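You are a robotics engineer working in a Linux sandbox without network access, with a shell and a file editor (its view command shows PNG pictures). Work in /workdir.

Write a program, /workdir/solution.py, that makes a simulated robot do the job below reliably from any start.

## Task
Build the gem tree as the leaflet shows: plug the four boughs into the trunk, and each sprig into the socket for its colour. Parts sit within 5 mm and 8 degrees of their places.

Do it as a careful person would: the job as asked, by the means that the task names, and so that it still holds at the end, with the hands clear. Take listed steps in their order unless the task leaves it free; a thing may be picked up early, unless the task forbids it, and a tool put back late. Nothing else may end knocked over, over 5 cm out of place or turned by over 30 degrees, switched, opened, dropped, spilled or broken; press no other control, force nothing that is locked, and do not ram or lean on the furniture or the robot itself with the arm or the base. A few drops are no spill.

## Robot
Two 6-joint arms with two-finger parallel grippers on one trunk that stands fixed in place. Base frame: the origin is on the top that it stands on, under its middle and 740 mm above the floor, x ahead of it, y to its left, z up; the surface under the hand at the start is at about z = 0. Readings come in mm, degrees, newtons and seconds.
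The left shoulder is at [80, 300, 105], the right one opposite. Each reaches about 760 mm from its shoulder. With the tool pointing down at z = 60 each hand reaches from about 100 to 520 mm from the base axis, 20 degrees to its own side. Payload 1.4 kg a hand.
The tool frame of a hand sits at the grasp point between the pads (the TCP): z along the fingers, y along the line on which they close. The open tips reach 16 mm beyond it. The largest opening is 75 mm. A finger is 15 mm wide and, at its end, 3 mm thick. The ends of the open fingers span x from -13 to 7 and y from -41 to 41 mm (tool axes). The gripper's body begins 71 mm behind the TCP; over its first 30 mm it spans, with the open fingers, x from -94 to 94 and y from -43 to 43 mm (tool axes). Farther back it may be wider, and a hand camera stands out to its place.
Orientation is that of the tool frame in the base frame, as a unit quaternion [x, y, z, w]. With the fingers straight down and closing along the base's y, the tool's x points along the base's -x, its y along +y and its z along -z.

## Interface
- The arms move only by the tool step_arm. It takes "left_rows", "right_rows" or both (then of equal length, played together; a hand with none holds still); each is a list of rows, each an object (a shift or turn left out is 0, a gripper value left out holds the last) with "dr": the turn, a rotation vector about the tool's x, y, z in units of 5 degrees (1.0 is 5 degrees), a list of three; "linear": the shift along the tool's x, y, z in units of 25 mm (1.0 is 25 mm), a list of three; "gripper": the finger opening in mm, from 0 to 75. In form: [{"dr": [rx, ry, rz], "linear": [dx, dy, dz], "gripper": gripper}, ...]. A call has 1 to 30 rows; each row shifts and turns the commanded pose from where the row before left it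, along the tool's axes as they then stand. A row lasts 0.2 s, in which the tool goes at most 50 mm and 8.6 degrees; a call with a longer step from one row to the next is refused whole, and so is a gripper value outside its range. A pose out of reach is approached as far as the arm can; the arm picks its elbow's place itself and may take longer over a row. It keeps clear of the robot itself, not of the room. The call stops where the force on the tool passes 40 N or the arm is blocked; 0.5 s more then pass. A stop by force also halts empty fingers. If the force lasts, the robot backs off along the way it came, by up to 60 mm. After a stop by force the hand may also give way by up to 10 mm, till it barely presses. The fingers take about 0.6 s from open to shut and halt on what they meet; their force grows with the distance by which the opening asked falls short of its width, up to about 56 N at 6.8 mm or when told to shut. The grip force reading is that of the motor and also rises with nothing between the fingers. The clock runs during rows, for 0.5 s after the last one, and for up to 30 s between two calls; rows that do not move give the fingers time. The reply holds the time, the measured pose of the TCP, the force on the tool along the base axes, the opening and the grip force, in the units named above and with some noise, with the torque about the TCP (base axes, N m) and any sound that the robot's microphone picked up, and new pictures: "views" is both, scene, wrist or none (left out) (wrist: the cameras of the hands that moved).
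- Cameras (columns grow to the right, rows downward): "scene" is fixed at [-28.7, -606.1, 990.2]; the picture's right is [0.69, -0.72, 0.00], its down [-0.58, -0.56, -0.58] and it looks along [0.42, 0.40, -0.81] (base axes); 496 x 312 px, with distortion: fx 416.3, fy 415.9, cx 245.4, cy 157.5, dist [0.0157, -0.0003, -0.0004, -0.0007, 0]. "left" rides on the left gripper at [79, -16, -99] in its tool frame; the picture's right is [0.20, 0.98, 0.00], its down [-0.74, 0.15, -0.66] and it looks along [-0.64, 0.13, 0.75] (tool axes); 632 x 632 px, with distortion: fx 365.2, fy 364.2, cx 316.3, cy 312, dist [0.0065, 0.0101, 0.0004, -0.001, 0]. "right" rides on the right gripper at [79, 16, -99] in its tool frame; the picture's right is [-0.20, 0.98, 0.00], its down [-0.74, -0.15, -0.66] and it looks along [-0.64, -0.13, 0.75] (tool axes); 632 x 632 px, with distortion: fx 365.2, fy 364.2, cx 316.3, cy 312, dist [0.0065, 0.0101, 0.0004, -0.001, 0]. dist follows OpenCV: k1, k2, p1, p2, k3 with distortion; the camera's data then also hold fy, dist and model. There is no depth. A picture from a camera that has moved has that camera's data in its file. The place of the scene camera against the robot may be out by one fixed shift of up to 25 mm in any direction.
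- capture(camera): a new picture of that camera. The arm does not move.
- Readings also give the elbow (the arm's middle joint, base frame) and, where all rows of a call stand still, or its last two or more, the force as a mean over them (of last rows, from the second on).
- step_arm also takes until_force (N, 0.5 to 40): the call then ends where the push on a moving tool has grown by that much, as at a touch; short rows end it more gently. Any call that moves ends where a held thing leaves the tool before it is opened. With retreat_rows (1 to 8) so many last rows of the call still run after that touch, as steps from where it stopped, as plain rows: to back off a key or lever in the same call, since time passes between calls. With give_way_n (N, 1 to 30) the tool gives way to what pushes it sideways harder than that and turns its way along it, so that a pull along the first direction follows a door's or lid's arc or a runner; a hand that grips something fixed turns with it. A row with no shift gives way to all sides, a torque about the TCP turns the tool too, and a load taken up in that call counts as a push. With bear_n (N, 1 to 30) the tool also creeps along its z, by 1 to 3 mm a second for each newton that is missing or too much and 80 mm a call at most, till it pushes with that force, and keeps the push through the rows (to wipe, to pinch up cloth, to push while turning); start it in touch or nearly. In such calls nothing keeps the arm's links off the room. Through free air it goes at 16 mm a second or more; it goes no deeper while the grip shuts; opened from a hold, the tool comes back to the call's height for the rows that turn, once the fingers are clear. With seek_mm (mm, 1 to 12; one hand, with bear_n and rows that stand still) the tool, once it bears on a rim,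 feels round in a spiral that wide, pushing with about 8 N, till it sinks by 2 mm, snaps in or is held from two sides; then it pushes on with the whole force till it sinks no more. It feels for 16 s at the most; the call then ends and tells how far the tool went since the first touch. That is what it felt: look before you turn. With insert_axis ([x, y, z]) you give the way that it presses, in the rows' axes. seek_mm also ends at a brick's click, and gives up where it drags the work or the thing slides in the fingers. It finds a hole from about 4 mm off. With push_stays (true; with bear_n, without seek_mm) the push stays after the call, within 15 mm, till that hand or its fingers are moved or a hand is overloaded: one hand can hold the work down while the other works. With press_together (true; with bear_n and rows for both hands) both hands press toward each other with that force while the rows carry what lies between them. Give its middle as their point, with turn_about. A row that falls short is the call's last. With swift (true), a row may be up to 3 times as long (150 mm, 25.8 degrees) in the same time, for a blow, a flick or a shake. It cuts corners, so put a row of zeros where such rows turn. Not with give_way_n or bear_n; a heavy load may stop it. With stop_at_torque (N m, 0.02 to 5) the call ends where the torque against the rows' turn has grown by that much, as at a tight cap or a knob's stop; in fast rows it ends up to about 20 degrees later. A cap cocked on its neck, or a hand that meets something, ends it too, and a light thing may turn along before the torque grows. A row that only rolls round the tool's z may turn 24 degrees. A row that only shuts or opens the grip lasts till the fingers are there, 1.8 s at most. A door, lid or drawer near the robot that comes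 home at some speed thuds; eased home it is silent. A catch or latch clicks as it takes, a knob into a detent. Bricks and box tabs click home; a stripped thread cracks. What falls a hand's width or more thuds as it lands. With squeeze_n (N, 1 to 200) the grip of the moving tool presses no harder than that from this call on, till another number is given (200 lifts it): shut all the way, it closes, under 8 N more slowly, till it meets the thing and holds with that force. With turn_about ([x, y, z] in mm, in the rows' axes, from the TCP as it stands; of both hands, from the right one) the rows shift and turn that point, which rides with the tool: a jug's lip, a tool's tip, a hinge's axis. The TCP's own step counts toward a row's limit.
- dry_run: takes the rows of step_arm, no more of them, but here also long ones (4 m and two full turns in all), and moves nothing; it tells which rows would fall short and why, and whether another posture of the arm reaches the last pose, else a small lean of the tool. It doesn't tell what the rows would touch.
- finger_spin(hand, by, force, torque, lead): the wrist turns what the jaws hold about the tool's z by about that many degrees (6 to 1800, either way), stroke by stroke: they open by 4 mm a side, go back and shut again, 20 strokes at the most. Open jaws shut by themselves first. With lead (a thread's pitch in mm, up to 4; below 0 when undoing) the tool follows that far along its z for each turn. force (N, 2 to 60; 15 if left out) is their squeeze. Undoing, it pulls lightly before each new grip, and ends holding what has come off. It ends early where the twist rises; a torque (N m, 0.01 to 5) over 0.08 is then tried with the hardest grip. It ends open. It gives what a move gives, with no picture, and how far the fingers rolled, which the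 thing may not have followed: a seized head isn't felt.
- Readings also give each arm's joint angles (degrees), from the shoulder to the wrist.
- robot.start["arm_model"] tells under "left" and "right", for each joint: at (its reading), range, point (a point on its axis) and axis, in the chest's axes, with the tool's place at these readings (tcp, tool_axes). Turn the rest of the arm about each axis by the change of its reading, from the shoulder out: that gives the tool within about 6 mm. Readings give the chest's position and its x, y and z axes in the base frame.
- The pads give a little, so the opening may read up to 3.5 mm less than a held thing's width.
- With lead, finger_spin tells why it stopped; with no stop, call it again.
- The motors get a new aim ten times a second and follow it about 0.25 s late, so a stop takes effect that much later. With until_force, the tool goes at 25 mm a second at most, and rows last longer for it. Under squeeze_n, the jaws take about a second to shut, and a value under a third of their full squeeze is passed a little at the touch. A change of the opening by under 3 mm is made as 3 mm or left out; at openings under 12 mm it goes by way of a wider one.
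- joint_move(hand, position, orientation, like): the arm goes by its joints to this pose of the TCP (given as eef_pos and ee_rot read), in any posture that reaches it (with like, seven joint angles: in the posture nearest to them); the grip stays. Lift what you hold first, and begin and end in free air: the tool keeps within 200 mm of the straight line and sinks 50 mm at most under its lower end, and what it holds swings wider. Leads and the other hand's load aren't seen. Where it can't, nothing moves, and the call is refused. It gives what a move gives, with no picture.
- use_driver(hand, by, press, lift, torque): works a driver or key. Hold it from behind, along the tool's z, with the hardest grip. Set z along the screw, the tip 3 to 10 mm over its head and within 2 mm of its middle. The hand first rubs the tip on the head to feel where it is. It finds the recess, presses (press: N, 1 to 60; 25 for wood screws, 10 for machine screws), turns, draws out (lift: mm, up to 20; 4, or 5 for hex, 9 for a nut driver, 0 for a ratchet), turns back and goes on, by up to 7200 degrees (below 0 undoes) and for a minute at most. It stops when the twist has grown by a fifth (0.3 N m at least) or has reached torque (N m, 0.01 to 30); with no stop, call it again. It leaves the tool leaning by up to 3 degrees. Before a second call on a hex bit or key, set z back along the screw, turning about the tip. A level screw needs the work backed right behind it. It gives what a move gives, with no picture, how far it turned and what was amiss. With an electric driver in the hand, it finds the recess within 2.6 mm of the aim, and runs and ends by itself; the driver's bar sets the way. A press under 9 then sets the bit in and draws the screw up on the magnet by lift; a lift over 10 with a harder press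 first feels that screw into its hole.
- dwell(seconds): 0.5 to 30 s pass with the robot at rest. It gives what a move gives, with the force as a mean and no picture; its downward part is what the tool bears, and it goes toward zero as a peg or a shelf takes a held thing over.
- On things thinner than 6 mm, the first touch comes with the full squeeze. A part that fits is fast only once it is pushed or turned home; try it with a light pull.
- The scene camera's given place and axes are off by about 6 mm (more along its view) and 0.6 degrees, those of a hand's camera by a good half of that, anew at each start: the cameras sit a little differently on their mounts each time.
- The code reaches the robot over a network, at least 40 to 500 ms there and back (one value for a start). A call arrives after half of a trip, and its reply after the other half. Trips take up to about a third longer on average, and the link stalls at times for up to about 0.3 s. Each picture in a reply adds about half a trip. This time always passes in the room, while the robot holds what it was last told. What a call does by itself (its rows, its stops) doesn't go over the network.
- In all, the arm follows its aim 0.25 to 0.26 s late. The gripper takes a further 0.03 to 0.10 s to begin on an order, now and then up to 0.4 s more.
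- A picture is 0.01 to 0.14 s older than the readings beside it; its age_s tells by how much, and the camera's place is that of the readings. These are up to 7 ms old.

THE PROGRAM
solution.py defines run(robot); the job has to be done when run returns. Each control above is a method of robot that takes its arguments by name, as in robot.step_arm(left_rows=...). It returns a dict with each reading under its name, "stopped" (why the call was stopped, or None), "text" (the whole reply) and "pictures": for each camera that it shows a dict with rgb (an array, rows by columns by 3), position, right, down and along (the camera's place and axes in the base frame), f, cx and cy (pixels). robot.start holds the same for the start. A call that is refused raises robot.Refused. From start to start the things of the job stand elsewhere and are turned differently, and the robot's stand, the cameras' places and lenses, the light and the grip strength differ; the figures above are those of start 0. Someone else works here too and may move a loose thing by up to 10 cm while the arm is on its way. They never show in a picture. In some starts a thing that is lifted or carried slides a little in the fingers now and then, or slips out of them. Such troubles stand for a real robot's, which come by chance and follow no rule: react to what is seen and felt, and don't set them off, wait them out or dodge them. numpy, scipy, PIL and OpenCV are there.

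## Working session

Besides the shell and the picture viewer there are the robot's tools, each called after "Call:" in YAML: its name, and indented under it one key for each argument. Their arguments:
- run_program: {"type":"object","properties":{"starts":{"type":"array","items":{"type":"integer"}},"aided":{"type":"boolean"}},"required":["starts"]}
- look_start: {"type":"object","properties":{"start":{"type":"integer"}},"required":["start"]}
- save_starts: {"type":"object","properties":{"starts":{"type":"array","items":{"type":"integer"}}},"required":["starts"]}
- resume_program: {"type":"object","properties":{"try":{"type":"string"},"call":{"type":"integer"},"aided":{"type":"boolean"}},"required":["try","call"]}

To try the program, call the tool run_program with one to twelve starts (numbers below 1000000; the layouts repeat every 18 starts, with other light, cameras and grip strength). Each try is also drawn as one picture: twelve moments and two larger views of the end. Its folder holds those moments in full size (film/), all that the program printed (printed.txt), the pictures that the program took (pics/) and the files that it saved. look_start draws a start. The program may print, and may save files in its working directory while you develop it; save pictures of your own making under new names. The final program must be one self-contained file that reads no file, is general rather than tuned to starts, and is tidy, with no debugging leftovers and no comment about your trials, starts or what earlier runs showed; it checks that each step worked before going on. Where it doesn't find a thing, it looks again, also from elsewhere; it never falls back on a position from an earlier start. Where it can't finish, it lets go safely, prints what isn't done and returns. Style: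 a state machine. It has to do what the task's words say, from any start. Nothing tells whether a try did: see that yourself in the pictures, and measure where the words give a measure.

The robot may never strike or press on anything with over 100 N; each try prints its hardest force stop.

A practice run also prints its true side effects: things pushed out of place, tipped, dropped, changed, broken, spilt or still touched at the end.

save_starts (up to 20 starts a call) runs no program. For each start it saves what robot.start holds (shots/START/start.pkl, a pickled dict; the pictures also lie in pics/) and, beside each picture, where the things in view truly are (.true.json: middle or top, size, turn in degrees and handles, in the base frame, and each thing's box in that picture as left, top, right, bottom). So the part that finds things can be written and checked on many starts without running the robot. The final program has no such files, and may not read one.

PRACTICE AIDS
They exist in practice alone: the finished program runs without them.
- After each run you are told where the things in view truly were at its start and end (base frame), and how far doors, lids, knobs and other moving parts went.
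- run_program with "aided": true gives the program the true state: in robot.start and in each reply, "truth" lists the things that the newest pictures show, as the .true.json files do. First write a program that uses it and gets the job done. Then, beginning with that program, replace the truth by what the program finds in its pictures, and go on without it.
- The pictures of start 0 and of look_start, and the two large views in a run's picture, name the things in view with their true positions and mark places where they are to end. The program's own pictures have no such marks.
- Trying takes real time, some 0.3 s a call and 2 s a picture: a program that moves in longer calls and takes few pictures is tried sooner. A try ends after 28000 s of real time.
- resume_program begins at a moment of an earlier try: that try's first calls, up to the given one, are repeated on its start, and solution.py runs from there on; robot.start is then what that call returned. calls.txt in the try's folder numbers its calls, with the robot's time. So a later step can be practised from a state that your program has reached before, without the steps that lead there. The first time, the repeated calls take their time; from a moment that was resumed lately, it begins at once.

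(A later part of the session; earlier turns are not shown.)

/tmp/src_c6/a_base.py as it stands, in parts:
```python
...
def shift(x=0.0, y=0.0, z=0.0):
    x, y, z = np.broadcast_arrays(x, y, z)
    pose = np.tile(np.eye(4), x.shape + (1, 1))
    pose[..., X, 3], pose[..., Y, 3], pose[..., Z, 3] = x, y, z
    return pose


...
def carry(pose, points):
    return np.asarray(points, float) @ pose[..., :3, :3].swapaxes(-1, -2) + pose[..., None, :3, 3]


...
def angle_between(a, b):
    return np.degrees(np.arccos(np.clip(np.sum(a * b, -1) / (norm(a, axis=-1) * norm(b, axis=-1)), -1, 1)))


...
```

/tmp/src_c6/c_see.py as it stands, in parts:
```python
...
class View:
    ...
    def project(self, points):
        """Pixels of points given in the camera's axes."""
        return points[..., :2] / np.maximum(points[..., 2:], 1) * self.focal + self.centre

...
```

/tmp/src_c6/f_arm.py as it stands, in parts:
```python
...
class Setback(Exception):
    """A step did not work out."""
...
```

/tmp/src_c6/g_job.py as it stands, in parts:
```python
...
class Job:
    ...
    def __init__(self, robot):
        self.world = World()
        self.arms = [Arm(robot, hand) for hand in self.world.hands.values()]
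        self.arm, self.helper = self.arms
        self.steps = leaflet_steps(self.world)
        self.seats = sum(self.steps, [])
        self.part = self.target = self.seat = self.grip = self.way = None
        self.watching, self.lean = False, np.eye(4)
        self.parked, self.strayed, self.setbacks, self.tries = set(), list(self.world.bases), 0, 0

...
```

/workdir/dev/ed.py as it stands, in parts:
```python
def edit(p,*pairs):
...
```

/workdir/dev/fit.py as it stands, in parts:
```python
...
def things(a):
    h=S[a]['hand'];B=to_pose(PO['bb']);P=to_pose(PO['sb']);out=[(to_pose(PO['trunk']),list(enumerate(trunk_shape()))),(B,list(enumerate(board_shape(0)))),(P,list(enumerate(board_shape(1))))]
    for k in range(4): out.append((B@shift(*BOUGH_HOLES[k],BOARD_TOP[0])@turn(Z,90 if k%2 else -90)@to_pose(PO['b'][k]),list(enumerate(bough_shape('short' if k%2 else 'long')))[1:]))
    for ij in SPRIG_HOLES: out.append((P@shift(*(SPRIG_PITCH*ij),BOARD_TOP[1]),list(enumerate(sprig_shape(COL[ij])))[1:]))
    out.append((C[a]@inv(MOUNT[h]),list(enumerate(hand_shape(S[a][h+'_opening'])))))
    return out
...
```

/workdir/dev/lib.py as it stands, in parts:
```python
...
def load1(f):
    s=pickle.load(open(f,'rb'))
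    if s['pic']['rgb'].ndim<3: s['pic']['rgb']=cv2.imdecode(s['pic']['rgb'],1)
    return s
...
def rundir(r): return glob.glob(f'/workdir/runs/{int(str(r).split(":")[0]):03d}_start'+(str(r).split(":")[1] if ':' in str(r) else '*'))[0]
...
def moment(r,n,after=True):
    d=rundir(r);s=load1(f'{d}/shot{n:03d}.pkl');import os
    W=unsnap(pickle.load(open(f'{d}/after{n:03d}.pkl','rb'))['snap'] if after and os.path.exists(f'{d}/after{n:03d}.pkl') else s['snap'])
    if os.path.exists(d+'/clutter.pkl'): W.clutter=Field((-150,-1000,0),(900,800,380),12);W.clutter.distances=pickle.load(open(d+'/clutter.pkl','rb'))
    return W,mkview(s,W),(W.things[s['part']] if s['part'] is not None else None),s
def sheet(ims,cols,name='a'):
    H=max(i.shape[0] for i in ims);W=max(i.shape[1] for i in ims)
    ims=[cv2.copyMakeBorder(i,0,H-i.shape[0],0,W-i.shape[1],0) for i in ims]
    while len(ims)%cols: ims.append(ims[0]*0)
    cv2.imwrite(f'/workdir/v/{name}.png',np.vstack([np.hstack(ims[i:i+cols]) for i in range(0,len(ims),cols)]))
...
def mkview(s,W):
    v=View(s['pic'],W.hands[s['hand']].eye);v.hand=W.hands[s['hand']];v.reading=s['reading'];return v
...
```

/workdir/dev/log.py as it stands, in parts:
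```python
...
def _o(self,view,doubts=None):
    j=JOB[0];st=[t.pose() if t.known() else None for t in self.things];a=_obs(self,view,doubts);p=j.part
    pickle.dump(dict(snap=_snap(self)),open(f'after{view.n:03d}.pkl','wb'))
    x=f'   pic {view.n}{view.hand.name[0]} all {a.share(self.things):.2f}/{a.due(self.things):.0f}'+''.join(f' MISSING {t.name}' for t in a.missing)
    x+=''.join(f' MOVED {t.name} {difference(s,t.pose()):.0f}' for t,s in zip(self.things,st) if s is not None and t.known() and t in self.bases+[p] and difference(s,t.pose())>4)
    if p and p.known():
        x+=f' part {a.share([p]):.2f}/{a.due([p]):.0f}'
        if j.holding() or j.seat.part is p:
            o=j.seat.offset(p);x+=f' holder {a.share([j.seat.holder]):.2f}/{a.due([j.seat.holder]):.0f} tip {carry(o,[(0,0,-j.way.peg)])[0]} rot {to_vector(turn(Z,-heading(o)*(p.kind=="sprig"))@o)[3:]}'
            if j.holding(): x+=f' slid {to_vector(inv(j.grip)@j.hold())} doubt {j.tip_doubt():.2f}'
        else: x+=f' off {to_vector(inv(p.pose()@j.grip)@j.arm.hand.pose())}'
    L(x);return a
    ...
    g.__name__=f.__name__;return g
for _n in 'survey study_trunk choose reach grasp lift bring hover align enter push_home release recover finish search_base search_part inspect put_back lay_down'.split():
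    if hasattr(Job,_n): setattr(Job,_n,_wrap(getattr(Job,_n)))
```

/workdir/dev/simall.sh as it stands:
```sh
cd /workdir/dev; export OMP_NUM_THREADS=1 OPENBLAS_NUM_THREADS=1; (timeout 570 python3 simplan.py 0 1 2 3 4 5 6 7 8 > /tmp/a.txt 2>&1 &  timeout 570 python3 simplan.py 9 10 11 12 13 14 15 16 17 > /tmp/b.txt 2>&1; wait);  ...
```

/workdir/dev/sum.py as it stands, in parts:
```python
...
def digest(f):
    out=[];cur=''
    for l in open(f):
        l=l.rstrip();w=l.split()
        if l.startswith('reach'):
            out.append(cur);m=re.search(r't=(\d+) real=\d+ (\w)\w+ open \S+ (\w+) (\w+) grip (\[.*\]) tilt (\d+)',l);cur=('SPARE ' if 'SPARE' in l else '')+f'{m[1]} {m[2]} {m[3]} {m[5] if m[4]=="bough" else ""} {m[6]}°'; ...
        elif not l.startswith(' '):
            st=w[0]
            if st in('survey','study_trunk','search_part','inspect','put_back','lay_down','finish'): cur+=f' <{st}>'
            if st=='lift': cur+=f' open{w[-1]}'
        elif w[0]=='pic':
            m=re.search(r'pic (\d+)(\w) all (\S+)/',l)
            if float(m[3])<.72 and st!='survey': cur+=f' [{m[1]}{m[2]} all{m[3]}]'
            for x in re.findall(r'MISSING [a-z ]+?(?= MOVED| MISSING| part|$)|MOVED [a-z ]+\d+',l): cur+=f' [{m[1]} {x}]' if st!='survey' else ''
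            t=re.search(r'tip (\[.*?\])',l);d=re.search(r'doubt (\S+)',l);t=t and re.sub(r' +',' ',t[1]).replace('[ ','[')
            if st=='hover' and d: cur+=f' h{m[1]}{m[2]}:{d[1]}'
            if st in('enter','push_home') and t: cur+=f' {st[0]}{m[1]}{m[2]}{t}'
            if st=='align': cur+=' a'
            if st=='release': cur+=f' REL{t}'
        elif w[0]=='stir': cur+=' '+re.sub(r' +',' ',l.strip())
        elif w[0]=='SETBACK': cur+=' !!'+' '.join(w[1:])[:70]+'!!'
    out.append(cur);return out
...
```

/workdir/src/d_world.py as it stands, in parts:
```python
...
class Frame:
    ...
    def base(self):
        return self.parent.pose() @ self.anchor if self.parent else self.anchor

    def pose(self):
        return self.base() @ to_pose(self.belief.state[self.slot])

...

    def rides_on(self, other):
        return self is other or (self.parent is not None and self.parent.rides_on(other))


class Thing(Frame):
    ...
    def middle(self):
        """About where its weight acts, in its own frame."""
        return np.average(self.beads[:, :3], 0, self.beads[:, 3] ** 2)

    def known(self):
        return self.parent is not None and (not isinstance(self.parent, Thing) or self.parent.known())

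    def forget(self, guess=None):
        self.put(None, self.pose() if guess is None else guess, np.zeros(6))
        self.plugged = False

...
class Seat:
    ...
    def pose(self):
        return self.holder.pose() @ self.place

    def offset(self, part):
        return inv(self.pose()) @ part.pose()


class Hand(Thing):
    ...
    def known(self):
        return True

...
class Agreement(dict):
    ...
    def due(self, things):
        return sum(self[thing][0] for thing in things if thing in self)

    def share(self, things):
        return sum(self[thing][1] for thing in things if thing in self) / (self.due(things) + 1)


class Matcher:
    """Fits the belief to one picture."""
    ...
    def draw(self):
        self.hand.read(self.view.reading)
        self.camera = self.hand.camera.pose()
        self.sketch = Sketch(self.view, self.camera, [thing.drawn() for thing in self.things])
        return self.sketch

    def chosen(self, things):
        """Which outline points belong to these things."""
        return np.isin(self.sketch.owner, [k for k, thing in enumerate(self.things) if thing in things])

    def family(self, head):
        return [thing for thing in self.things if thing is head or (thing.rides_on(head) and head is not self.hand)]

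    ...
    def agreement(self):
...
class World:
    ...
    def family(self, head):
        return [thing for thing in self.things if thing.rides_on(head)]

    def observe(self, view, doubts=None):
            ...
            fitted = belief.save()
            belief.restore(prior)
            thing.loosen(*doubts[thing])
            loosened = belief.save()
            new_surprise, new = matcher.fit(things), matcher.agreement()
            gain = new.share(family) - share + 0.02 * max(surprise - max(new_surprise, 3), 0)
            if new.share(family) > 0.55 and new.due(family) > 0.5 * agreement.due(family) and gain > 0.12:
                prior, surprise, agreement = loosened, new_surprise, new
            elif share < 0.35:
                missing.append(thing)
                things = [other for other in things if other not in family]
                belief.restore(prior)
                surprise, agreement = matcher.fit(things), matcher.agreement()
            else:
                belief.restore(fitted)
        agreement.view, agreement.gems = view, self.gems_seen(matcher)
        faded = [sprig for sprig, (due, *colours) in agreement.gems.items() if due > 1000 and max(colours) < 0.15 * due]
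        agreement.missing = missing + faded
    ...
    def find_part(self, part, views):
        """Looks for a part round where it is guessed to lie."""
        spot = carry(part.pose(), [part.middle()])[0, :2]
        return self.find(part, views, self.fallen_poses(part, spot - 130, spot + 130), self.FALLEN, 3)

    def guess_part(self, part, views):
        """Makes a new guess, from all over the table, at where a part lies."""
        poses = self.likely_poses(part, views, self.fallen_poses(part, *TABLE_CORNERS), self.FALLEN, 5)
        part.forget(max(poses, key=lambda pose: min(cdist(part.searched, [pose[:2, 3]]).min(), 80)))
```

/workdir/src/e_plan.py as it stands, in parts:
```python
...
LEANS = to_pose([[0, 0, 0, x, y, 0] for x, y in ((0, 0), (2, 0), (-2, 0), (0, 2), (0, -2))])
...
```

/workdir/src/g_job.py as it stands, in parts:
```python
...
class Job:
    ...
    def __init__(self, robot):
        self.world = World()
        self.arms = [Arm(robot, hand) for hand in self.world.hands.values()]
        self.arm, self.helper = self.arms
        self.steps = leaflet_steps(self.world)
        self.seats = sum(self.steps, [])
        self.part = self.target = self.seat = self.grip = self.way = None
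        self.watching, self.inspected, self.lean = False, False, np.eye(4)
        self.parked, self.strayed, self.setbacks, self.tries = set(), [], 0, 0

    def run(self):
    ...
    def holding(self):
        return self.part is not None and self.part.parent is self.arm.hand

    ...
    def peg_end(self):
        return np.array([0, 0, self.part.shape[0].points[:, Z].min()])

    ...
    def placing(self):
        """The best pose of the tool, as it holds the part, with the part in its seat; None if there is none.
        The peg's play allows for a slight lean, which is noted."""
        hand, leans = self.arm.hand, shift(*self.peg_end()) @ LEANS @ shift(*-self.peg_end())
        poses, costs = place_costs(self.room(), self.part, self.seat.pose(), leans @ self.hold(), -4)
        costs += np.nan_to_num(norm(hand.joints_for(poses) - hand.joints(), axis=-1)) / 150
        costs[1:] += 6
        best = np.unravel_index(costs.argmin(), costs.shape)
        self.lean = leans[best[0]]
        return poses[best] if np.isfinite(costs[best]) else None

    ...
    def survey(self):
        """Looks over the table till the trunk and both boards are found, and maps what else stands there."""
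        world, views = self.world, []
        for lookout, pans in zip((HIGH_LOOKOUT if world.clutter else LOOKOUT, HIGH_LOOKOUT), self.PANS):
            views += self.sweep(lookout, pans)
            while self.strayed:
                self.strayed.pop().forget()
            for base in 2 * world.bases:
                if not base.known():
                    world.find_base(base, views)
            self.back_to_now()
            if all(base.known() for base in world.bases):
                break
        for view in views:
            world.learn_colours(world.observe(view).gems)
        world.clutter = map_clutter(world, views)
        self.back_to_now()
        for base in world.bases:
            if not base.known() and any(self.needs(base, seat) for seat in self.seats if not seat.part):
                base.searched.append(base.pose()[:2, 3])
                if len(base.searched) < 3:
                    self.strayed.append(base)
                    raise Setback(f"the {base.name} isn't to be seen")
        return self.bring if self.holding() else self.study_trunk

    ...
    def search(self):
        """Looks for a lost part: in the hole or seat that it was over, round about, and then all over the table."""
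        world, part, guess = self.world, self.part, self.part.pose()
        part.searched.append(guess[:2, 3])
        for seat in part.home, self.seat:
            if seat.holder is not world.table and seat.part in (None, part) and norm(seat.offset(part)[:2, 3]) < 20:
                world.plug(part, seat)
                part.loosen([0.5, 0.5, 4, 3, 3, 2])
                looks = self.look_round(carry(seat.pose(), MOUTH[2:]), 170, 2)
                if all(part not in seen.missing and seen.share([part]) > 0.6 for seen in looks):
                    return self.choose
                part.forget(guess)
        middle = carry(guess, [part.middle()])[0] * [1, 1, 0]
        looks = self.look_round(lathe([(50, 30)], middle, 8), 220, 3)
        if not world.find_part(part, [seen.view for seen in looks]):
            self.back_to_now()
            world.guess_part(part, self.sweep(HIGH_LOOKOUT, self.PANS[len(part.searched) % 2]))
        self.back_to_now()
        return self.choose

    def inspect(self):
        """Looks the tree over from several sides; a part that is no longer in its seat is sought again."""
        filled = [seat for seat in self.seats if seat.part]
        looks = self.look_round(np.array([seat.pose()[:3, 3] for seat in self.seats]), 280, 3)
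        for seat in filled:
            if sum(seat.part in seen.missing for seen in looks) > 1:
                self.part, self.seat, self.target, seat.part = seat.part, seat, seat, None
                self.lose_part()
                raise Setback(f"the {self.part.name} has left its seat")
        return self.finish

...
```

```bash
cd /workdir && cat > /tmp/e6.py <<'EOF'
import sys;sys.path.insert(0,'/workdir/dev')
from ed import edit
edit('src/d_world.py',
('''    def rides_on(self, other):''','''    def known(self):
        return True

    def rides_on(self, other):'''),
('''        return self.parent is not None and (not isinstance(self.parent, Thing) or self.parent.known())''',
 '''        return self.parent is not None and self.parent.known()'''),
('''            elif share < 0.35:
''','''            elif share < 0.35 and (agreement.due([thing]) < 25 or agreement.share([thing]) < 0.5):
'''),
('''        part.forget(max(poses, key=lambda pose: min(cdist(part.searched, [pose[:2, 3]]).min(), 80)))
''','''        visits = np.sum(cdist(np.array(poses)[:, :2, 3], part.searched) < 80, 1)
        part.forget(poses[np.argmin(np.arange(len(poses)) + 0.7 * visits)])
'''))
edit('src/g_job.py',
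('''        self.watching, self.inspected, self.lean = False, False, np.eye(4)
''','''        self.watching, self.lean = False, np.eye(4)
'''),
('''            if not base.known() and any(self.needs(base, seat) for seat in self.seats if not seat.part):
                base.searched.append(base.pose()[:2, 3])
                if len(base.searched) < 3:
                    self.strayed.append(base)
                    raise Setback(f"the {base.name} isn't to be seen")
''','''            if not base.known() and (base is world.trunk or len(world.family(base)) > 1) and self.surveys < self.SEARCHES:
                self.strayed.append(base)
                self.surveys += 1
                raise Setback(f"the {base.name} isn't to be seen")
'''),
('''        self.parked, self.strayed, self.setbacks, self.tries = set(), [], 0, 0
''','''        self.parked, self.strayed = set(), []
        self.setbacks = self.tries = self.surveys = 0
'''),
('''        hand, leans = self.arm.hand, shift(*self.peg_end()) @ LEANS''','''        if not self.seat.holder.known():
            return None
        hand, leans = self.arm.hand, shift(*self.peg_end()) @ LEANS'''),
('''            if seat.holder is not world.table and seat.part in (None, part) and norm(seat.offset(part)[:2, 3]) < 20:
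''','''            free = seat.holder in world.things and seat.holder.known() and seat.part in (None, part)
            if free and norm(seat.offset(part)[:2, 3]) < 20:
'''),
('''seen.share([part]) > 0.6 for seen in looks):
''','''seen.share([part]) > 0.6 for seen in looks):
                    if seat.sort == part.sort and seat.offset(part)[Z, 3] < 2.5:
                        seat.part = part
'''),
('''        filled = [seat for seat in self.seats if seat.part]
        looks =''','''        looks ='''),
('''        for seat in filled:
            if sum(seat.part in seen.missing for seen in looks) > 1:''','''        for seat in self.seats:
            if sum(seat.part in seen.missing for seen in looks) > 1:'''),
('''a part that is no longer in its seat''','''a sprig that is no longer in its seat'''))
edit('dev/log.py',
('search_base search_part inspect','search inspect'),
("            if j.holding(): x+=","            if j.holding() and j.grip is not None: x+="),
("        else: x+=f' off","        elif j.grip is not None: x+=f' off"))
edit('dev/sum.py',("'search_part'","'search'"))
EOF
python3 /tmp/e6.py; cd dev; cat > q.py <<'EOF'
from lib import *
import re
# offline test of find_part on the drop pictures
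ims=[]
for st in sys.argv[1:]:
    for l in open(f'/workdir/runs/019_start{st}/log.txt'):
        if not l.startswith('DROP'): continue
        n=int(l.split()[-1])+1;k=int(l.split()[3]);at=np.array(re.search(r'\[(.*)\]',l)[1].split(),float)
        try: W,v,p,s=moment(f'19:{st}',n+2)
        except Exception as e: print('skip',n);continue
        views=[mkview(load1(f'{rundir(f"19:{st}")}/shot{m:03d}.pkl'),W) for m in (n,n+1,n+2)];p=W.things[k];p.forget(shift(*at));t0=time.time()
        ok=W.find_part(p,views);P=p.pose()
        print(st,n,l.split()[1:3],l.split()[4],ok,carry(P,[(0,0,14.9)])[0].round(),'tilt',angle_between(P[:3,2],np.eye(3)[2]).round(),round(time.time()-t0),flush=True)
        best=None
        for v in views:
            m=Matcher(v,W.things);sk=m.draw();c=m.chosen([p]).sum()
            if best is None or c>best[0]: best=(c,sk,v.project(carry(inv(m.camera),carry(P,[p.middle()])))[0])
        c=np.clip(best[2],120,512) if ok else (316,316);w=240 if ok else 632
        ims.append(draw(best[1],(c[0]-w/2,c[1]-w/2,w),330,f'{st}:{n} {ok}',4))
sheet(ims,5,'a'+sys.argv[1])
EOF
python3 q.py 0 25 > /tmp/o1 2>&1 & python3 q.py 5 1 > /tmp/o2 2>&1; wait; cat /tmp/o1 /tmp/o2
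```

```text
0 13 ['green', 'sprig'] 120 False [236. -11. 180.] tilt 0.0 2
0 19 ['orange', 'sprig'] 20 False [299.  -7.  80.] tilt 0.0 3
0 25 ['purple', 'sprig'] 0 False [132.  88.  60.] tilt 0.0 2
0 31 ['red', 'sprig'] 60 True [351.  18.  42.] tilt 89.0 1
0 37 ['green', 'sprig'] 0 False [238.   3.  62.] tilt 0.0 1
0 43 ['orange', 'sprig'] 60 False [173.  17. 121.] tilt 0.0 3
0 49 ['yellow', 'sprig'] 120 True [250.  80.  53.] tilt 179.0 2
0 55 ['long', 'bough'] 20 True [ 394. -393.   52.] tilt 38.0 5
0 61 ['short', 'bough'] 20 False [ 447. -484.   86.] tilt 0.0 5
0 67 ['short', 'bough'] 0 True [ 611. -505.   58.] tilt 8.0 5
25 13 ['green', 'sprig'] 0 False [292. 142.  60.] tilt 0.0 1
25 19 ['orange', 'sprig'] 120 True [145. 133.  31.] tilt 180.0 1
25 25 ['purple', 'sprig'] 120 True [146. 132.  32.] tilt 178.0 4
25 31 ['red', 'sprig'] 20 False [291. 202.  81.] tilt 0.0 1
25 37 ['green', 'sprig'] 120 True [238. 347.  32.] tilt 179.0 3
25 43 ['orange', 'sprig'] 0 False [352. 265.  61.] tilt 0.0 3
25 49 ['yellow', 'sprig'] 120 False [369. 290. 182.] tilt 0.0 1
25 55 ['long', 'bough'] 60 True [ 259. -317.   54.] tilt 35.0 3
25 61 ['short', 'bough'] 60 True [ 284. -450.   13.] tilt 74.0 1
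25 66 ['short', 'bough'] 20 True [ 546. -299.   34.] tilt 77.0 2
5 13 ['green', 'sprig'] 120 False [212. -56. 180.] tilt 0.0 2
5 19 ['orange', 'sprig'] 120 True [ 374. -213.   32.] tilt 1.0 3
5 25 ['purple', 'sprig'] 20 True [405.  52.  31.] tilt 180.0 1
5 31 ['red', 'sprig'] 20 False [348. -18.  79.] tilt 0.0 2
5 37 ['green', 'sprig'] 60 True [ 247. -225.   15.] tilt 66.0 1
5 43 ['orange', 'sprig'] 20 True [201.  -8.  48.] tilt 26.0 1
5 49 ['yellow', 'sprig'] 120 False [ 310. -148.  180.] tilt 0.0 3
5 55 ['long', 'bough'] 120 True [ 280. -615.    5.] tilt 152.0 3
5 61 ['short', 'bough'] 20 True [ 416. -611.   39.] tilt 1.0 4
5 67 ['short', 'bough'] 120 True [ 369. -710.   26.] tilt 45.0 4
1 13 ['green', 'sprig'] 20 False [233. -43.  77.] tilt 0.0 2
1 19 ['orange', 'sprig'] 120 True [ 232. -107.   32.] tilt 2.0 3
1 25 ['purple', 'sprig'] 20 True [145. -21.  45.] tilt 27.0 1
1 31 ['red', 'sprig'] 60 True [173. -15.  42.] tilt 90.0 1
1 37 ['green', 'sprig'] 20 False [182.  68.  76.] tilt 0.0 2
1 43 ['orange', 'sprig'] 20 True [ 230. -115.   33.] tilt 53.0 4
1 49 ['yellow', 'sprig'] 20 False [262.  39.  80.] tilt 0.0 2
1 55 ['long', 'bough'] 0 True [ 248. -409.   56.] tilt 17.0 4
1 61 ['short', 'bough'] 60 True [ 281. -536.   41.] tilt 33.0 4
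```

```bash
cd /workdir; ls; wc -l src/*.py; cat build.sh; cat src/g_job.py
```

```text
__pycache__
build.sh
chk.py
dev
log.txt
mont.py
pics
runs
shots
solution.py
src
start0
v
   145 src/a_base.py
   146 src/b_parts.py
   162 src/c_see.py
   501 src/d_world.py
   324 src/e_plan.py
   149 src/f_arm.py
   579 src/g_job.py
  2006 total
#!/bin/sh
# build.sh [dev files...]
cd /workdir; cat src/[a-z]_*.py "$@" > solution.py; python3 -m py_compile solution.py && wc -l solution.py


# ---------------------------------------------------------------- the job

def leaflet_steps(world):
    """The seats of each step of the leaflet, in its order."""
    steps = [[Seat(world.trunk, turn(Z, side) @ shift(*top) @ turn(Z, heading), kind) for side in (0, 180)]
             for kind, top, heading in zip(("long", "short"), TRUNK_SOCKETS, (0, 90))]
    for kind, beside, at_tip in (("long", GREEN, PURPLE), ("short", ORANGE, RED)):
        boughs, cups = [bough for bough in world.boughs if bough.kind == kind], shift(*bough_cups(kind).T)
        steps.append([Seat(bough, cup, beside) for bough in boughs for cup in cups[:2]])
        steps.append([Seat(bough, cups[2], at_tip) for bough in boughs])
    return steps + [[Seat(world.trunk, shift(*TRUNK_TOP), YELLOW)]]


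def heading(pose):
    return np.degrees(np.arctan2(pose[Y, X] - pose[X, Y], pose[X, X] + pose[Y, Y]))


def difference(a, b):
    """How far two poses are apart, a degree counting as a millimetre."""
    return norm(to_vector(inv(a) @ b))


class Job:
    """The state machine.  Each state is a method that returns the next one."""

    PANS = [{"right": (-35, 0, 35, 70), "left": (70, 35, 0)},
            {"right": (-60, -18, 18, 52, 85), "left": (85, 52, 18, -18)}]
    SEAT_TRIES = 20
    SEARCHES = 6
    SETBACKS = 100
    DEAR = 17
    HOPELESS = 1000.0

    def __init__(self, robot):
        self.world = World()
        self.arms = [Arm(robot, hand) for hand in self.world.hands.values()]
        self.arm, self.helper = self.arms
        self.steps = leaflet_steps(self.world)
        self.seats = sum(self.steps, [])
        self.part = self.target = self.seat = self.grip = self.way = None
        self.watching, self.lean = False, np.eye(4)
        self.parked, self.strayed = set(), []
        self.setbacks = self.tries = self.surveys = 0

    def run(self):
        state = self.raise_hands
        while state and self.setbacks < self.SETBACKS + self.SEAT_TRIES:
            try:
                state = state()
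            except Setback as setback:
                print(f"{state.__name__}: {setback}")
                self.setbacks += 1
                state = self.recover
        self.report()

    def report(self):
        left = [GEMS.get(seat.sort, seat.sort) + (" sprig" if seat.sort in GEMS else " bough")
                for seat in self.seats if not seat.part]
        print("Not done: " + ", ".join(left) if left else "The gem tree is built.")

    # -------- moving

    def holding(self):
        return self.part is not None and self.part.parent is self.arm.hand

    def hold(self):
        """The tool's pose in the frame of the part that it holds."""
        return inv(self.part.pose()) @ self.arm.hand.pose()

    def in_fingers(self):
        return abs(self.arm.opening - self.way.width) < 5

    def lose_part(self):
        self.part.forget()
        self.arm.weight = 0

    def load(self, arm):
        return carry_beads(inv(self.hold()), self.part.beads) if arm is self.arm and self.holding() else NO_LOAD

    def room(self):
        return Room(self.world, self.arm.hand)

    def travel(self, arm, goal):
        corners = Room(self.world, arm.hand).route(goal, max(arm.opening, arm.grip), self.load(arm))
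        if corners is None:
            raise Setback(f"no free way for the {arm.name} arm")
        self.parked.discard(arm)
        arm.follow(corners)

    def rise(self, height):
        self.arm.slide(shift(z=height) @ self.arm.hand.pose(), 7, touching=True)

    def park(self, arm):
        self.watching = False
        if arm not in self.parked:
            self.travel(arm, PARKED)
            self.parked.add(arm)

    def use(self, hand):
        """Makes a hand the working one and gets the other out of its way."""
        if hand is not self.arm.hand:
            self.arm, self.helper = self.helper, self.arm
        self.park(self.helper)

    # -------- looking

    def look(self, arm, doubts=None):
        seen = self.world.observe(arm.picture(), doubts)
        self.strayed += [base for base in self.world.bases if base in seen.missing]
        if self.strayed:
            raise Setback(f"the {self.strayed[0].name} isn't where it was")
        self.world.learn_colours(seen.gems)
        return seen

    def look_at(self, points, distance, earlier, doubts=None):
        """Looks at some points with the hand that can do so best, and notes from where."""
        offers = [plan_look(Room(self.world, arm.hand), points, arm.opening, distance, earlier) + (arm.hand,)
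                  for arm in self.arms]
        cost, joints, hand = min(offers, key=lambda offer: offer[0] + (offer[2] is not self.arm.hand))
        if np.isinf(cost):
            raise Setback("no place to look from")
        self.use(hand)
        self.travel(self.arm, joints)
        earlier.append(hand.camera.pose()[:3, 3])
        return self.look(self.arm, doubts)

    def look_round(self, points, distance, count):
        earlier = []
        return [self.look_at(points, distance, earlier) for _ in range(count)]

    def sweep(self, lookout, pans):
        """Pictures from both cameras, panned over the table."""
        views, self.watching = [], False
        if self.world.clutter:
            for arm in self.helper, self.arm:
                self.travel(arm, lookout)
        for arm in self.arms:
            for pan in pans[arm.name]:
                arm.follow([lookout + [pan, 0, 0, 0, 0, 0]])
                views.append(arm.picture())
            arm.follow([lookout])
        return views

    def back_to_now(self):
        """Matching older pictures leaves the hands as they were then."""
        for arm in self.arms:
            arm.take(arm.reply)

    def slide_doubt(self):
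        """How far the held part may slide: mostly down, and round the grip."""
        sigmas = np.array([1.5, 1.5, 6, 6, 6, 4]) * min(1 + self.tries / 2, 3)
        return {self.part: (sigmas, shift(*self.arm.hand.pose()[:3, 3]))}

    def check_part(self):
        """Looks at the part that is to be taken."""
        part = self.part
        if part in self.look(self.arm, {part: ([1, 1, 5, 3, 3, 3] if part.plugged else self.world.FALLEN, None)}).missing:
            self.lose_part()
            raise Setback(f"the {part.name} isn't there")

    def rock_holder(self):
        """A bough has play in its socket, and rocks when one of its cups is pressed or loaded."""
        if self.seat.holder in self.world.boughs:
            self.seat.holder.loosen([0.05, 0.05, 0, 1.5, 0.5, 0.5], self.seat.holder.pose() @ shift(z=-SQUARE_PEG[1] / 2))

    def watch_load(self):
        """Looks at the held part and its seat, with both hands if the other one is watching."""
        arm, part = self.arm, self.part
        part.loosen([0.15, 0.15, 0.6, 0.4, 0.4, 0.3], shift(*arm.hand.pose()[:3, 3]))
        self.rock_holder()
        seen = self.look(arm, self.slide_doubt())
        if part in seen.missing or not self.in_fingers():
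            raise Setback(f"the {part.name} isn't in the fingers as it was")
        return self.look(self.helper, self.slide_doubt()) if self.watching else seen

    def post_helper(self, seated, lifts):
        """Has the free hand watch the seat from the side, clear of the working hand at these lifts over a pose."""
        arm, helper = self.arm, self.helper
        room = Room(self.world, helper.hand)
        for joints in self.room().raised(arm.hand.joints_for(seated), np.array(lifts)):
            room.reserve(arm.hand, joints, self.load(arm))
        eye = (seated @ CAMERA[arm.name])[:3, 3]
        cost, joints = plan_look(room, carry(self.seat.pose(), MOUTH), helper.opening, 200, [eye])
        if cost < 14:
            self.travel(helper, joints)
            self.watching = True
            self.look(helper, self.slide_doubt())

    # -------- the held part against its seat

    def peg_end(self):
        return np.array([0, 0, self.part.shape[0].points[:, Z].min()])

    def tip(self):
        """The end of the peg in the seat's frame."""
        return carry(self.seat.offset(self.part), [self.peg_end()])[0]

    def tip_doubt(self):
        """How unsure the peg's place over the seat is."""
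        moves = self.part.point_moves(self.peg_end(), self.seat.holder)[:2]
        return np.sqrt(np.trace(moves @ self.world.belief.cov @ moves.T))

    def goal(self, height):
        """The tool's pose that has the part this high over its seat."""
        spin = heading(self.seat.offset(self.part)) if self.part.kind == "sprig" else 0
        return self.seat.pose() @ shift(z=height) @ turn(Z, spin) @ self.lean @ self.hold()

    def doubt_distance(self, sigma):
        """Allows for the held part being nearer to the hand's camera, or farther."""
        along_ray = np.eye(4)
        along_ray[:3, :3] = np.linalg.svd([(self.part.pose() - self.arm.hand.camera.pose())[:3, 3]])[2].T
        self.part.loosen([sigma, 0, 0, 0, 0, 0], along_ray)

    def note_touch(self):
        """The peg stands at the mouth.  Its height tells what one camera can't: how far away it is."""
        height = self.tip()[Z]
        self.doubt_distance(2 * abs(height - np.clip(height, -2, 0)))
        self.world.belief.measure(self.part.point_moves(self.peg_end(), self.seat.holder)[Z], -0.7 - height, 1)

    def placing(self):
        """The best pose of the tool, as it holds the part, with the part in its seat; None if there is none.
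        The peg's play allows for a slight lean, which is noted."""
        if not self.seat.holder.known():
            return None
        hand, leans = self.arm.hand, shift(*self.peg_end()) @ LEANS @ shift(*-self.peg_end())
        poses, costs = place_costs(self.room(), self.part, self.seat.pose(), leans @ self.hold(), -4)
        costs += np.nan_to_num(norm(hand.joints_for(poses) - hand.joints(), axis=-1)) / 150
        costs[1:] += 6
        best = np.unravel_index(costs.argmin(), costs.shape)
        self.lean = leans[best[0]]
        return poses[best] if np.isfinite(costs[best]) else None

    # -------- planning

    def plans(self, parts, seats):
        return [plan for arm in self.arms for plan in plan_picks(self.world, arm.hand, parts, seats)]

    def spare_holes(self):
        """The holes in which the part could wait, each with the cost of taking it on from there to its target."""
        world, part = self.world, self.part
        if part.kind == "sprig":
            holes = [Seat(world.sprig_board, shift(*hole, BOARD_TOP[1])) for hole in SPRIG_HOLES]
        else:
            holes = [Seat(world.bough_board, shift(*hole, BOARD_TOP[0]) @ turn(Z, angle))
                     for hole in BOUGH_HOLES for angle in range(0, 360, 90)]
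        room = Room(world, self.arm.hand, part)
        holes = [hole for hole in holes if hole.holder.known() and room.gap_round(part, hole) > 5]
        was, belief = (part.parent, part.anchor, part.plugged, part.home), world.belief.save()
        for hole in holes:
            world.plug(part, hole)
            hole.onward = min([plan.cost for plan in self.plans([part], [self.target])] + [self.HOPELESS])
        part.parent, part.anchor, part.plugged, part.home = was
        world.belief.restore(belief)
        return holes

    def spare_places(self):
        """Free places where the part could lie on its side."""
        room = Room(self.world, self.arm.hand, self.part)
        places = [Seat(self.world.table, pose) for pose in self.part.strewn([150, -600], [520, 450], 1000, (40, 100))]
        return sorted(places, key=lambda place: -min(room.gap_round(self.part, place), 50))[:60]

    def first_open_step(self):
        """The seats of the first step that can go on, and the parts for them.  A stray part comes first."""
        world, placed = self.world, [seat.part for seat in self.seats]
        for step in self.steps:
            seats = [seat for seat in step if not seat.part and seat.failures < self.SEAT_TRIES
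                     and (seat.holder is world.trunk or seat.holder in placed)]
            parts = [part for part in world.parts if part.sort == step[0].sort and part.known() and part not in placed]
            strays = [part for part in parts if not part.plugged or part.home.sort]
            if seats and parts:
                return seats, strays[:1] or parts
        return [], []

    def adopt(self, plan):
        self.seat, self.grip = plan.seat, plan.grip
        self.use(plan.hand)
        return self.reach

    # -------- states

    def raise_hands(self):
        for arm in self.arms:
            start = arm.hand.pose()
            rising = [shift(z=lift) @ start @ turn(Y, -lean) for lift, lean in ((25, 3), (75, 15), (120, 26))]
            arm.follow([*arm.hand.joints_for(np.array(rising)), LOOKOUT])
        return self.survey

    def survey(self):
        """Looks over the table till the trunk and both boards are found, and maps what else stands there."""
        world, views = self.world, []
        for lookout, pans in zip((HIGH_LOOKOUT if world.clutter else LOOKOUT, HIGH_LOOKOUT), self.PANS):
            views += self.sweep(lookout, pans)
            while self.strayed:
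                self.strayed.pop().forget()
            for base in 2 * world.bases:
                if not base.known():
                    world.find_base(base, views)
            self.back_to_now()
            if all(base.known() for base in world.bases):
                break
        for view in views:
            world.learn_colours(world.observe(view).gems)
        world.clutter = map_clutter(world, views)
        self.back_to_now()
        for base in world.bases:
            if not base.known() and (base is world.trunk or len(world.family(base)) > 1) and self.surveys < self.SEARCHES:
                self.strayed.append(base)
                self.surveys += 1
                raise Setback(f"the {base.name} isn't to be seen")
        return self.bring if self.holding() else self.study_trunk

    def study_trunk(self):
        if self.world.trunk.known():
            self.look_round(np.array([seat.pose()[:3, 3] for seat in self.seats if seat.holder is self.world.trunk]), 210, 2)
        return self.choose

    def choose(self):
        """Takes the first step that is open, shares out its parts, and begins with the hardest of them."""
        world = self.world
        if self.setbacks >= self.SETBACKS or not world.trunk.known():
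            return self.finish
        for part in world.parts:
            if not part.parent and len(part.searched) < self.SEARCHES:
                self.part, self.way = part, HANDLING[part.kind]
                return self.search
        seats, parts = self.first_open_step()
        if not seats:
            return self.inspect
        costs, plans = np.full((len(seats), len(parts)), self.HOPELESS), {}
        for plan in self.plans(parts, seats):
            pair, cost = (seats.index(plan.seat), parts.index(plan.part)), plan.cost + 0.7 * (plan.hand is not self.arm.hand)
            if cost < costs[pair]:
                costs[pair], plans[pair] = cost, plan
        pairs = list(zip(*linear_sum_assignment(costs)))
        pair = max([pair for pair in pairs if costs[pair] < self.DEAR] or pairs, key=costs.__getitem__)
        self.target, self.part, self.way = seats[pair[0]], parts[pair[1]], HANDLING[parts[0].kind]
        offers = [(costs[pair], plans.get(pair))]
        if costs[pair] > self.DEAR:
            offers += [(plan.cost + plan.seat.onward, plan) for plan in self.plans([self.part], self.spare_holes())]
        plan = min(offers, key=lambda offer: offer[0])[1]
        if plan is None and not self.part.plugged:
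            plan = min(self.plans([self.part], self.spare_places()), key=lambda plan: plan.cost, default=None)
        if plan is None:
            raise Setback(f"no way to plug in a {self.part.name}")
        return self.adopt(plan)

    def reach(self):
        """Hovers over the part and makes sure of it."""
        arm, part, planned = self.arm, self.part, self.part.pose()
        arm.grip = self.way.approach
        self.travel(arm, self.room().overlook(planned @ self.grip, 55, arm.grip, NO_LOAD, carry(planned, MOUTH[2:])))
        self.check_part()
        if difference(planned, part.pose()) > 15 or part.sort != self.target.sort:
            raise Setback(f"the {part.name} isn't as it seemed from afar")
        return self.grasp

    def grasp(self):
        arm, part, way, hovered = self.arm, self.part, self.way, self.part.pose()
        arm.slide(shift(z=way.peg + STAND_OFF) @ hovered @ self.grip)
        arm.slide(shift(z=4) @ hovered @ self.grip, 8)
        self.check_part()
        if difference(hovered, part.pose()) > 8 or norm(arm.miss(part.pose() @ self.grip)) > 12:
            raise Setback(f"the fingers aren't at the {part.name}")
        arm.settle(part.pose() @ self.grip)
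        arm.set_grip(0, LIGHT_SQUEEZE)
        if not self.in_fingers():
            raise Setback(f"the fingers didn't take the {part.name}")
        return self.lift

    def lift(self):
        """Draws the part out with a light grip, makes sure that its holder stayed down, and grips it firmly."""
        arm, part, way = self.arm, self.part, self.way
        holder, taken, start = part.parent, arm.hand.pose(), part.pose()
        part.attach(arm.hand)
        part.loosen(np.repeat([0.6, 1.5] if part.plugged else [1.5, 5], 3), taken)
        part.plugged, self.tries = False, 0
        arm.weight, arm.weight_at = way.weight, carry(inv(self.hold()), [part.middle()])[0]
        clear = shift(z=way.peg + STAND_OFF) @ taken
        arm.slide(clear, 6, touching=True)
        seen = self.world.observe(arm.picture(), self.slide_doubt())
        if seen.due([holder]) > 10 and seen.share([holder]) < 0.4 and arm.miss(clear)[Z] > 3:
            arm.weight = 0
            arm.slide(taken, 6, touching=True)
            self.world.plug(part, part.home)
            raise Setback(f"the {part.name} jams in the {holder.name}")
        short = way.peg + STAND_OFF - (part.pose() - start)[Z, 3]
        if short > 3:
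            self.rise(short + 3)
        arm.set_grip(0, way.firm)
        part.loosen([0.3, 0.3, 0.3, 1, 1, 1], arm.hand.pose())
        if not self.in_fingers():
            raise Setback(f"the {part.name} slipped out")
        return self.bring

    def bring(self):
        """Carries the part high over its seat and makes sure that the seat is where it was."""
        arm, seat = self.arm, self.seat
        self.park(self.helper)
        seated, before = self.placing(), seat.pose()
        if seated is None:
            return self.put_back
        if seat.holder is self.world.table:
            return self.lay_down
        group = self.world.family(next(base for base in self.world.bases if seat.holder.rides_on(base)))
        top = max(carry_beads(thing.pose(), thing.beads)[:, 2:].sum(1).max(initial=0) for thing in group)
        lift = max(top + 15 - before[Z, 3], 30) + self.way.peg
        self.travel(arm, self.room().overlook(seated, lift, arm.opening, self.load(arm), carry(before, MOUTH)))
        if self.watch_load().due(group) < 30:
            self.post_helper(seated, [0, 30, 60])
        if difference(before, seat.pose()) > 12:
            raise Setback(f"the {seat.holder.name} has moved")
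        return self.hover

    def hover(self):
        """Comes down to a little above the seat; gets the other hand to watch if one camera isn't enough."""
        arm, seated, before = self.arm, self.placing(), self.seat.pose()
        if seated is None:
            raise Setback(f"the {self.part.name} can't be plugged in as it is held")
        self.travel(arm, self.room().raised(arm.hand.joints_for(shift(z=self.way.peg + STAND_OFF) @ seated), 15))
        self.watch_load()
        if difference(before, self.seat.pose()) > 12:
            raise Setback(f"the {self.seat.holder.name} has moved")
        if not self.watching and (self.tip_doubt() > 0.88 or self.tries):
            self.post_helper(seated, [0, 20, 45])
        return self.align

    def align(self):
        """Brings the peg's tip just over the mouth, by sight."""
        arm, over = self.arm, self.way.peg + 3.5
        for attempt in range(6):
            tip = carry(inv(self.hold()), [self.peg_end()])[0]
            arm.settle(self.goal(over), tip, 0.9)
            self.watch_load()
            apart = difference(arm.hand.pose(), self.goal(over))
            if apart > 15:
                break
            if norm(self.tip()[:2]) < 1 + 0.15 * attempt and apart < 3.5:
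                return self.enter
        raise Setback(f"the {self.part.name} can't be lined up")

    def enter(self):
        """Lowers the peg into the mouth, and feels round if it catches there."""
        arm, inside = self.arm, self.way.peg - 8
        arm.slide(self.goal(inside), 4, touching=True)
        self.watch_load()
        height = self.tip()[Z]
        if height < -4.5:
            return self.push_home
        if norm(self.tip()[:2]) < (2 if self.seat.sort else 4):
            arm.stir(carry(inv(self.hold()), [self.peg_end()])[0])
            arm.slide(self.goal(inside - 2), 4, touching=True)
            if self.tip()[Z] < height - 2.5:
                return self.push_home
        self.note_touch()
        raise Setback(f"the {self.part.name} stands on the rim")

    def push_home(self):
        arm, part = self.arm, self.part
        arm.slide(self.goal(3), 5, touching=True)
        for beyond in (3, 6):
            if arm.miss(self.goal(-beyond))[Z] < -14:
                break
            arm.slide(self.goal(-beyond), 5, touching=True)
            part.loosen([0.4, 0.4, 1, 1, 1, 1])
            self.watch_load()
            if norm(self.seat.offset(part)[:3, 3]) < 2.2:
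                return self.release
        self.doubt_distance(4)
        raise Setback(f"the {part.name} didn't go home")

    def release(self):
        arm, part, seat = self.arm, self.part, self.seat
        seated = arm.hand.pose()
        arm.set_grip(self.way.release)
        self.world.plug(part, seat)
        seat.part, arm.weight = part, 0
        if seat is self.target:
            for hand in self.world.hands.values():
                hand.mishaps.clear()
        arm.slide(shift(z=self.way.peg + STAND_OFF) @ seated, 8, touching=True)
        arm.follow([self.room().raised(arm.hand.joints(), 25)])
        self.rock_holder()
        seen = self.look(arm, {part: ([1, 1, 6, 4, 4, 4], None)})
        if part in seen.missing or seat.offset(part)[Z, 3] > 3.5:
            seat.part = None
            if part in seen.missing:
                self.lose_part()
            raise Setback(f"the {part.name} isn't seated")
        return self.choose

    def put_back(self):
        """Picks a hole for the held part, or else a place on the table, so that it can be taken anew."""
        room, hold = Room(self.world, self.arm.hand, self.part), self.hold()[None]
        for spares in [self.spare_holes] * (self.tries < 10) + [self.spare_places]:
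            costs = {seat: place_costs(room, self.part, seat.pose(), hold)[1].min() + seat.onward for seat in spares()}
            if np.isfinite(min(costs.values(), default=np.inf)):
                self.seat = min(costs, key=costs.get)
                self.target.failures += 1
                return self.bring
        raise Setback(f"there is no place for the {self.part.name}")

    def lay_down(self):
        arm, resting = self.arm, self.placing()
        self.travel(arm, self.room().raised(arm.hand.joints_for(resting), 25))
        arm.slide(resting, 5, touching=True)
        arm.set_grip(self.way.approach)
        self.lose_part()
        self.rise(self.way.peg + STAND_OFF)
        return self.choose

    def search(self):
        """Looks for a lost part: in the hole or seat that it was over, round about, and then all over the table."""
        world, part, guess = self.world, self.part, self.part.pose()
        part.searched.append(guess[:2, 3])
        for seat in part.home, self.seat:
            free = seat.holder in world.things and seat.holder.known() and seat.part in (None, part)
            if free and norm(seat.offset(part)[:2, 3]) < 20:
                world.plug(part, seat)
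                part.loosen([0.5, 0.5, 4, 3, 3, 2])
                looks = self.look_round(carry(seat.pose(), MOUTH[2:]), 170, 2)
                if all(part not in seen.missing and seen.share([part]) > 0.6 for seen in looks):
                    if seat.sort == part.sort and seat.offset(part)[Z, 3] < 2.5:
                        seat.part = part
                    return self.choose
                part.forget(guess)
        middle = carry(guess, [part.middle()])[0] * [1, 1, 0]
        looks = self.look_round(lathe([(50, 30)], middle, 8), 220, 3)
        if not world.find_part(part, [seen.view for seen in looks]):
            self.back_to_now()
            world.guess_part(part, self.sweep(HIGH_LOOKOUT, self.PANS[len(part.searched) % 2]))
        self.back_to_now()
        return self.choose

    def inspect(self):
        """Looks the tree over from several sides; a sprig that is no longer in its seat is sought again."""
        looks = self.look_round(np.array([seat.pose()[:3, 3] for seat in self.seats]), 280, 3)
        for seat in self.seats:
            if sum(seat.part in seen.missing for seen in looks) > 1:
                self.part, self.seat, self.target, seat.part = seat.part, seat, seat, None
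                self.lose_part()
                raise Setback(f"the {self.part.name} has left its seat")
        return self.finish

    def recover(self):
        """Backs off after a setback and sees where to go on."""
        arm = self.arm
        self.tries += 1
        if self.target and not self.strayed:
            self.target.failures += 1
            arm.hand.mishaps.append(arm.hand.pose())
        if self.holding():
            arm.set_grip(0, self.way.firm)
            if not self.in_fingers():
                self.lose_part()
        if self.holding():
            tip = self.tip()
            if tip[Z] < STAND_OFF and norm(tip[:2]) < 15:
                self.rise(STAND_OFF + 2 - tip[Z])
        elif self.part:
            arm.set_grip(max(self.way.release, arm.grip))
            if self.room().clearance(arm.hand.joints()[None], arm.opening)[0] < 10:
                self.rise(self.way.peg + STAND_OFF)
        if self.strayed or not self.world.clutter:
            return self.survey
        if not self.holding():
            return self.survey if self.tries % 8 == 0 else self.choose
        if self.tries % 5 == 0 or self.setbacks == self.SETBACKS:
            return self.put_back
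        return self.hover if norm(self.tip()) < 40 and self.seat.holder is not self.world.table else self.bring

    def finish(self):
        for arm in self.arm, self.helper:
            self.park(arm)


def run(robot):
    Job(robot).run()
```

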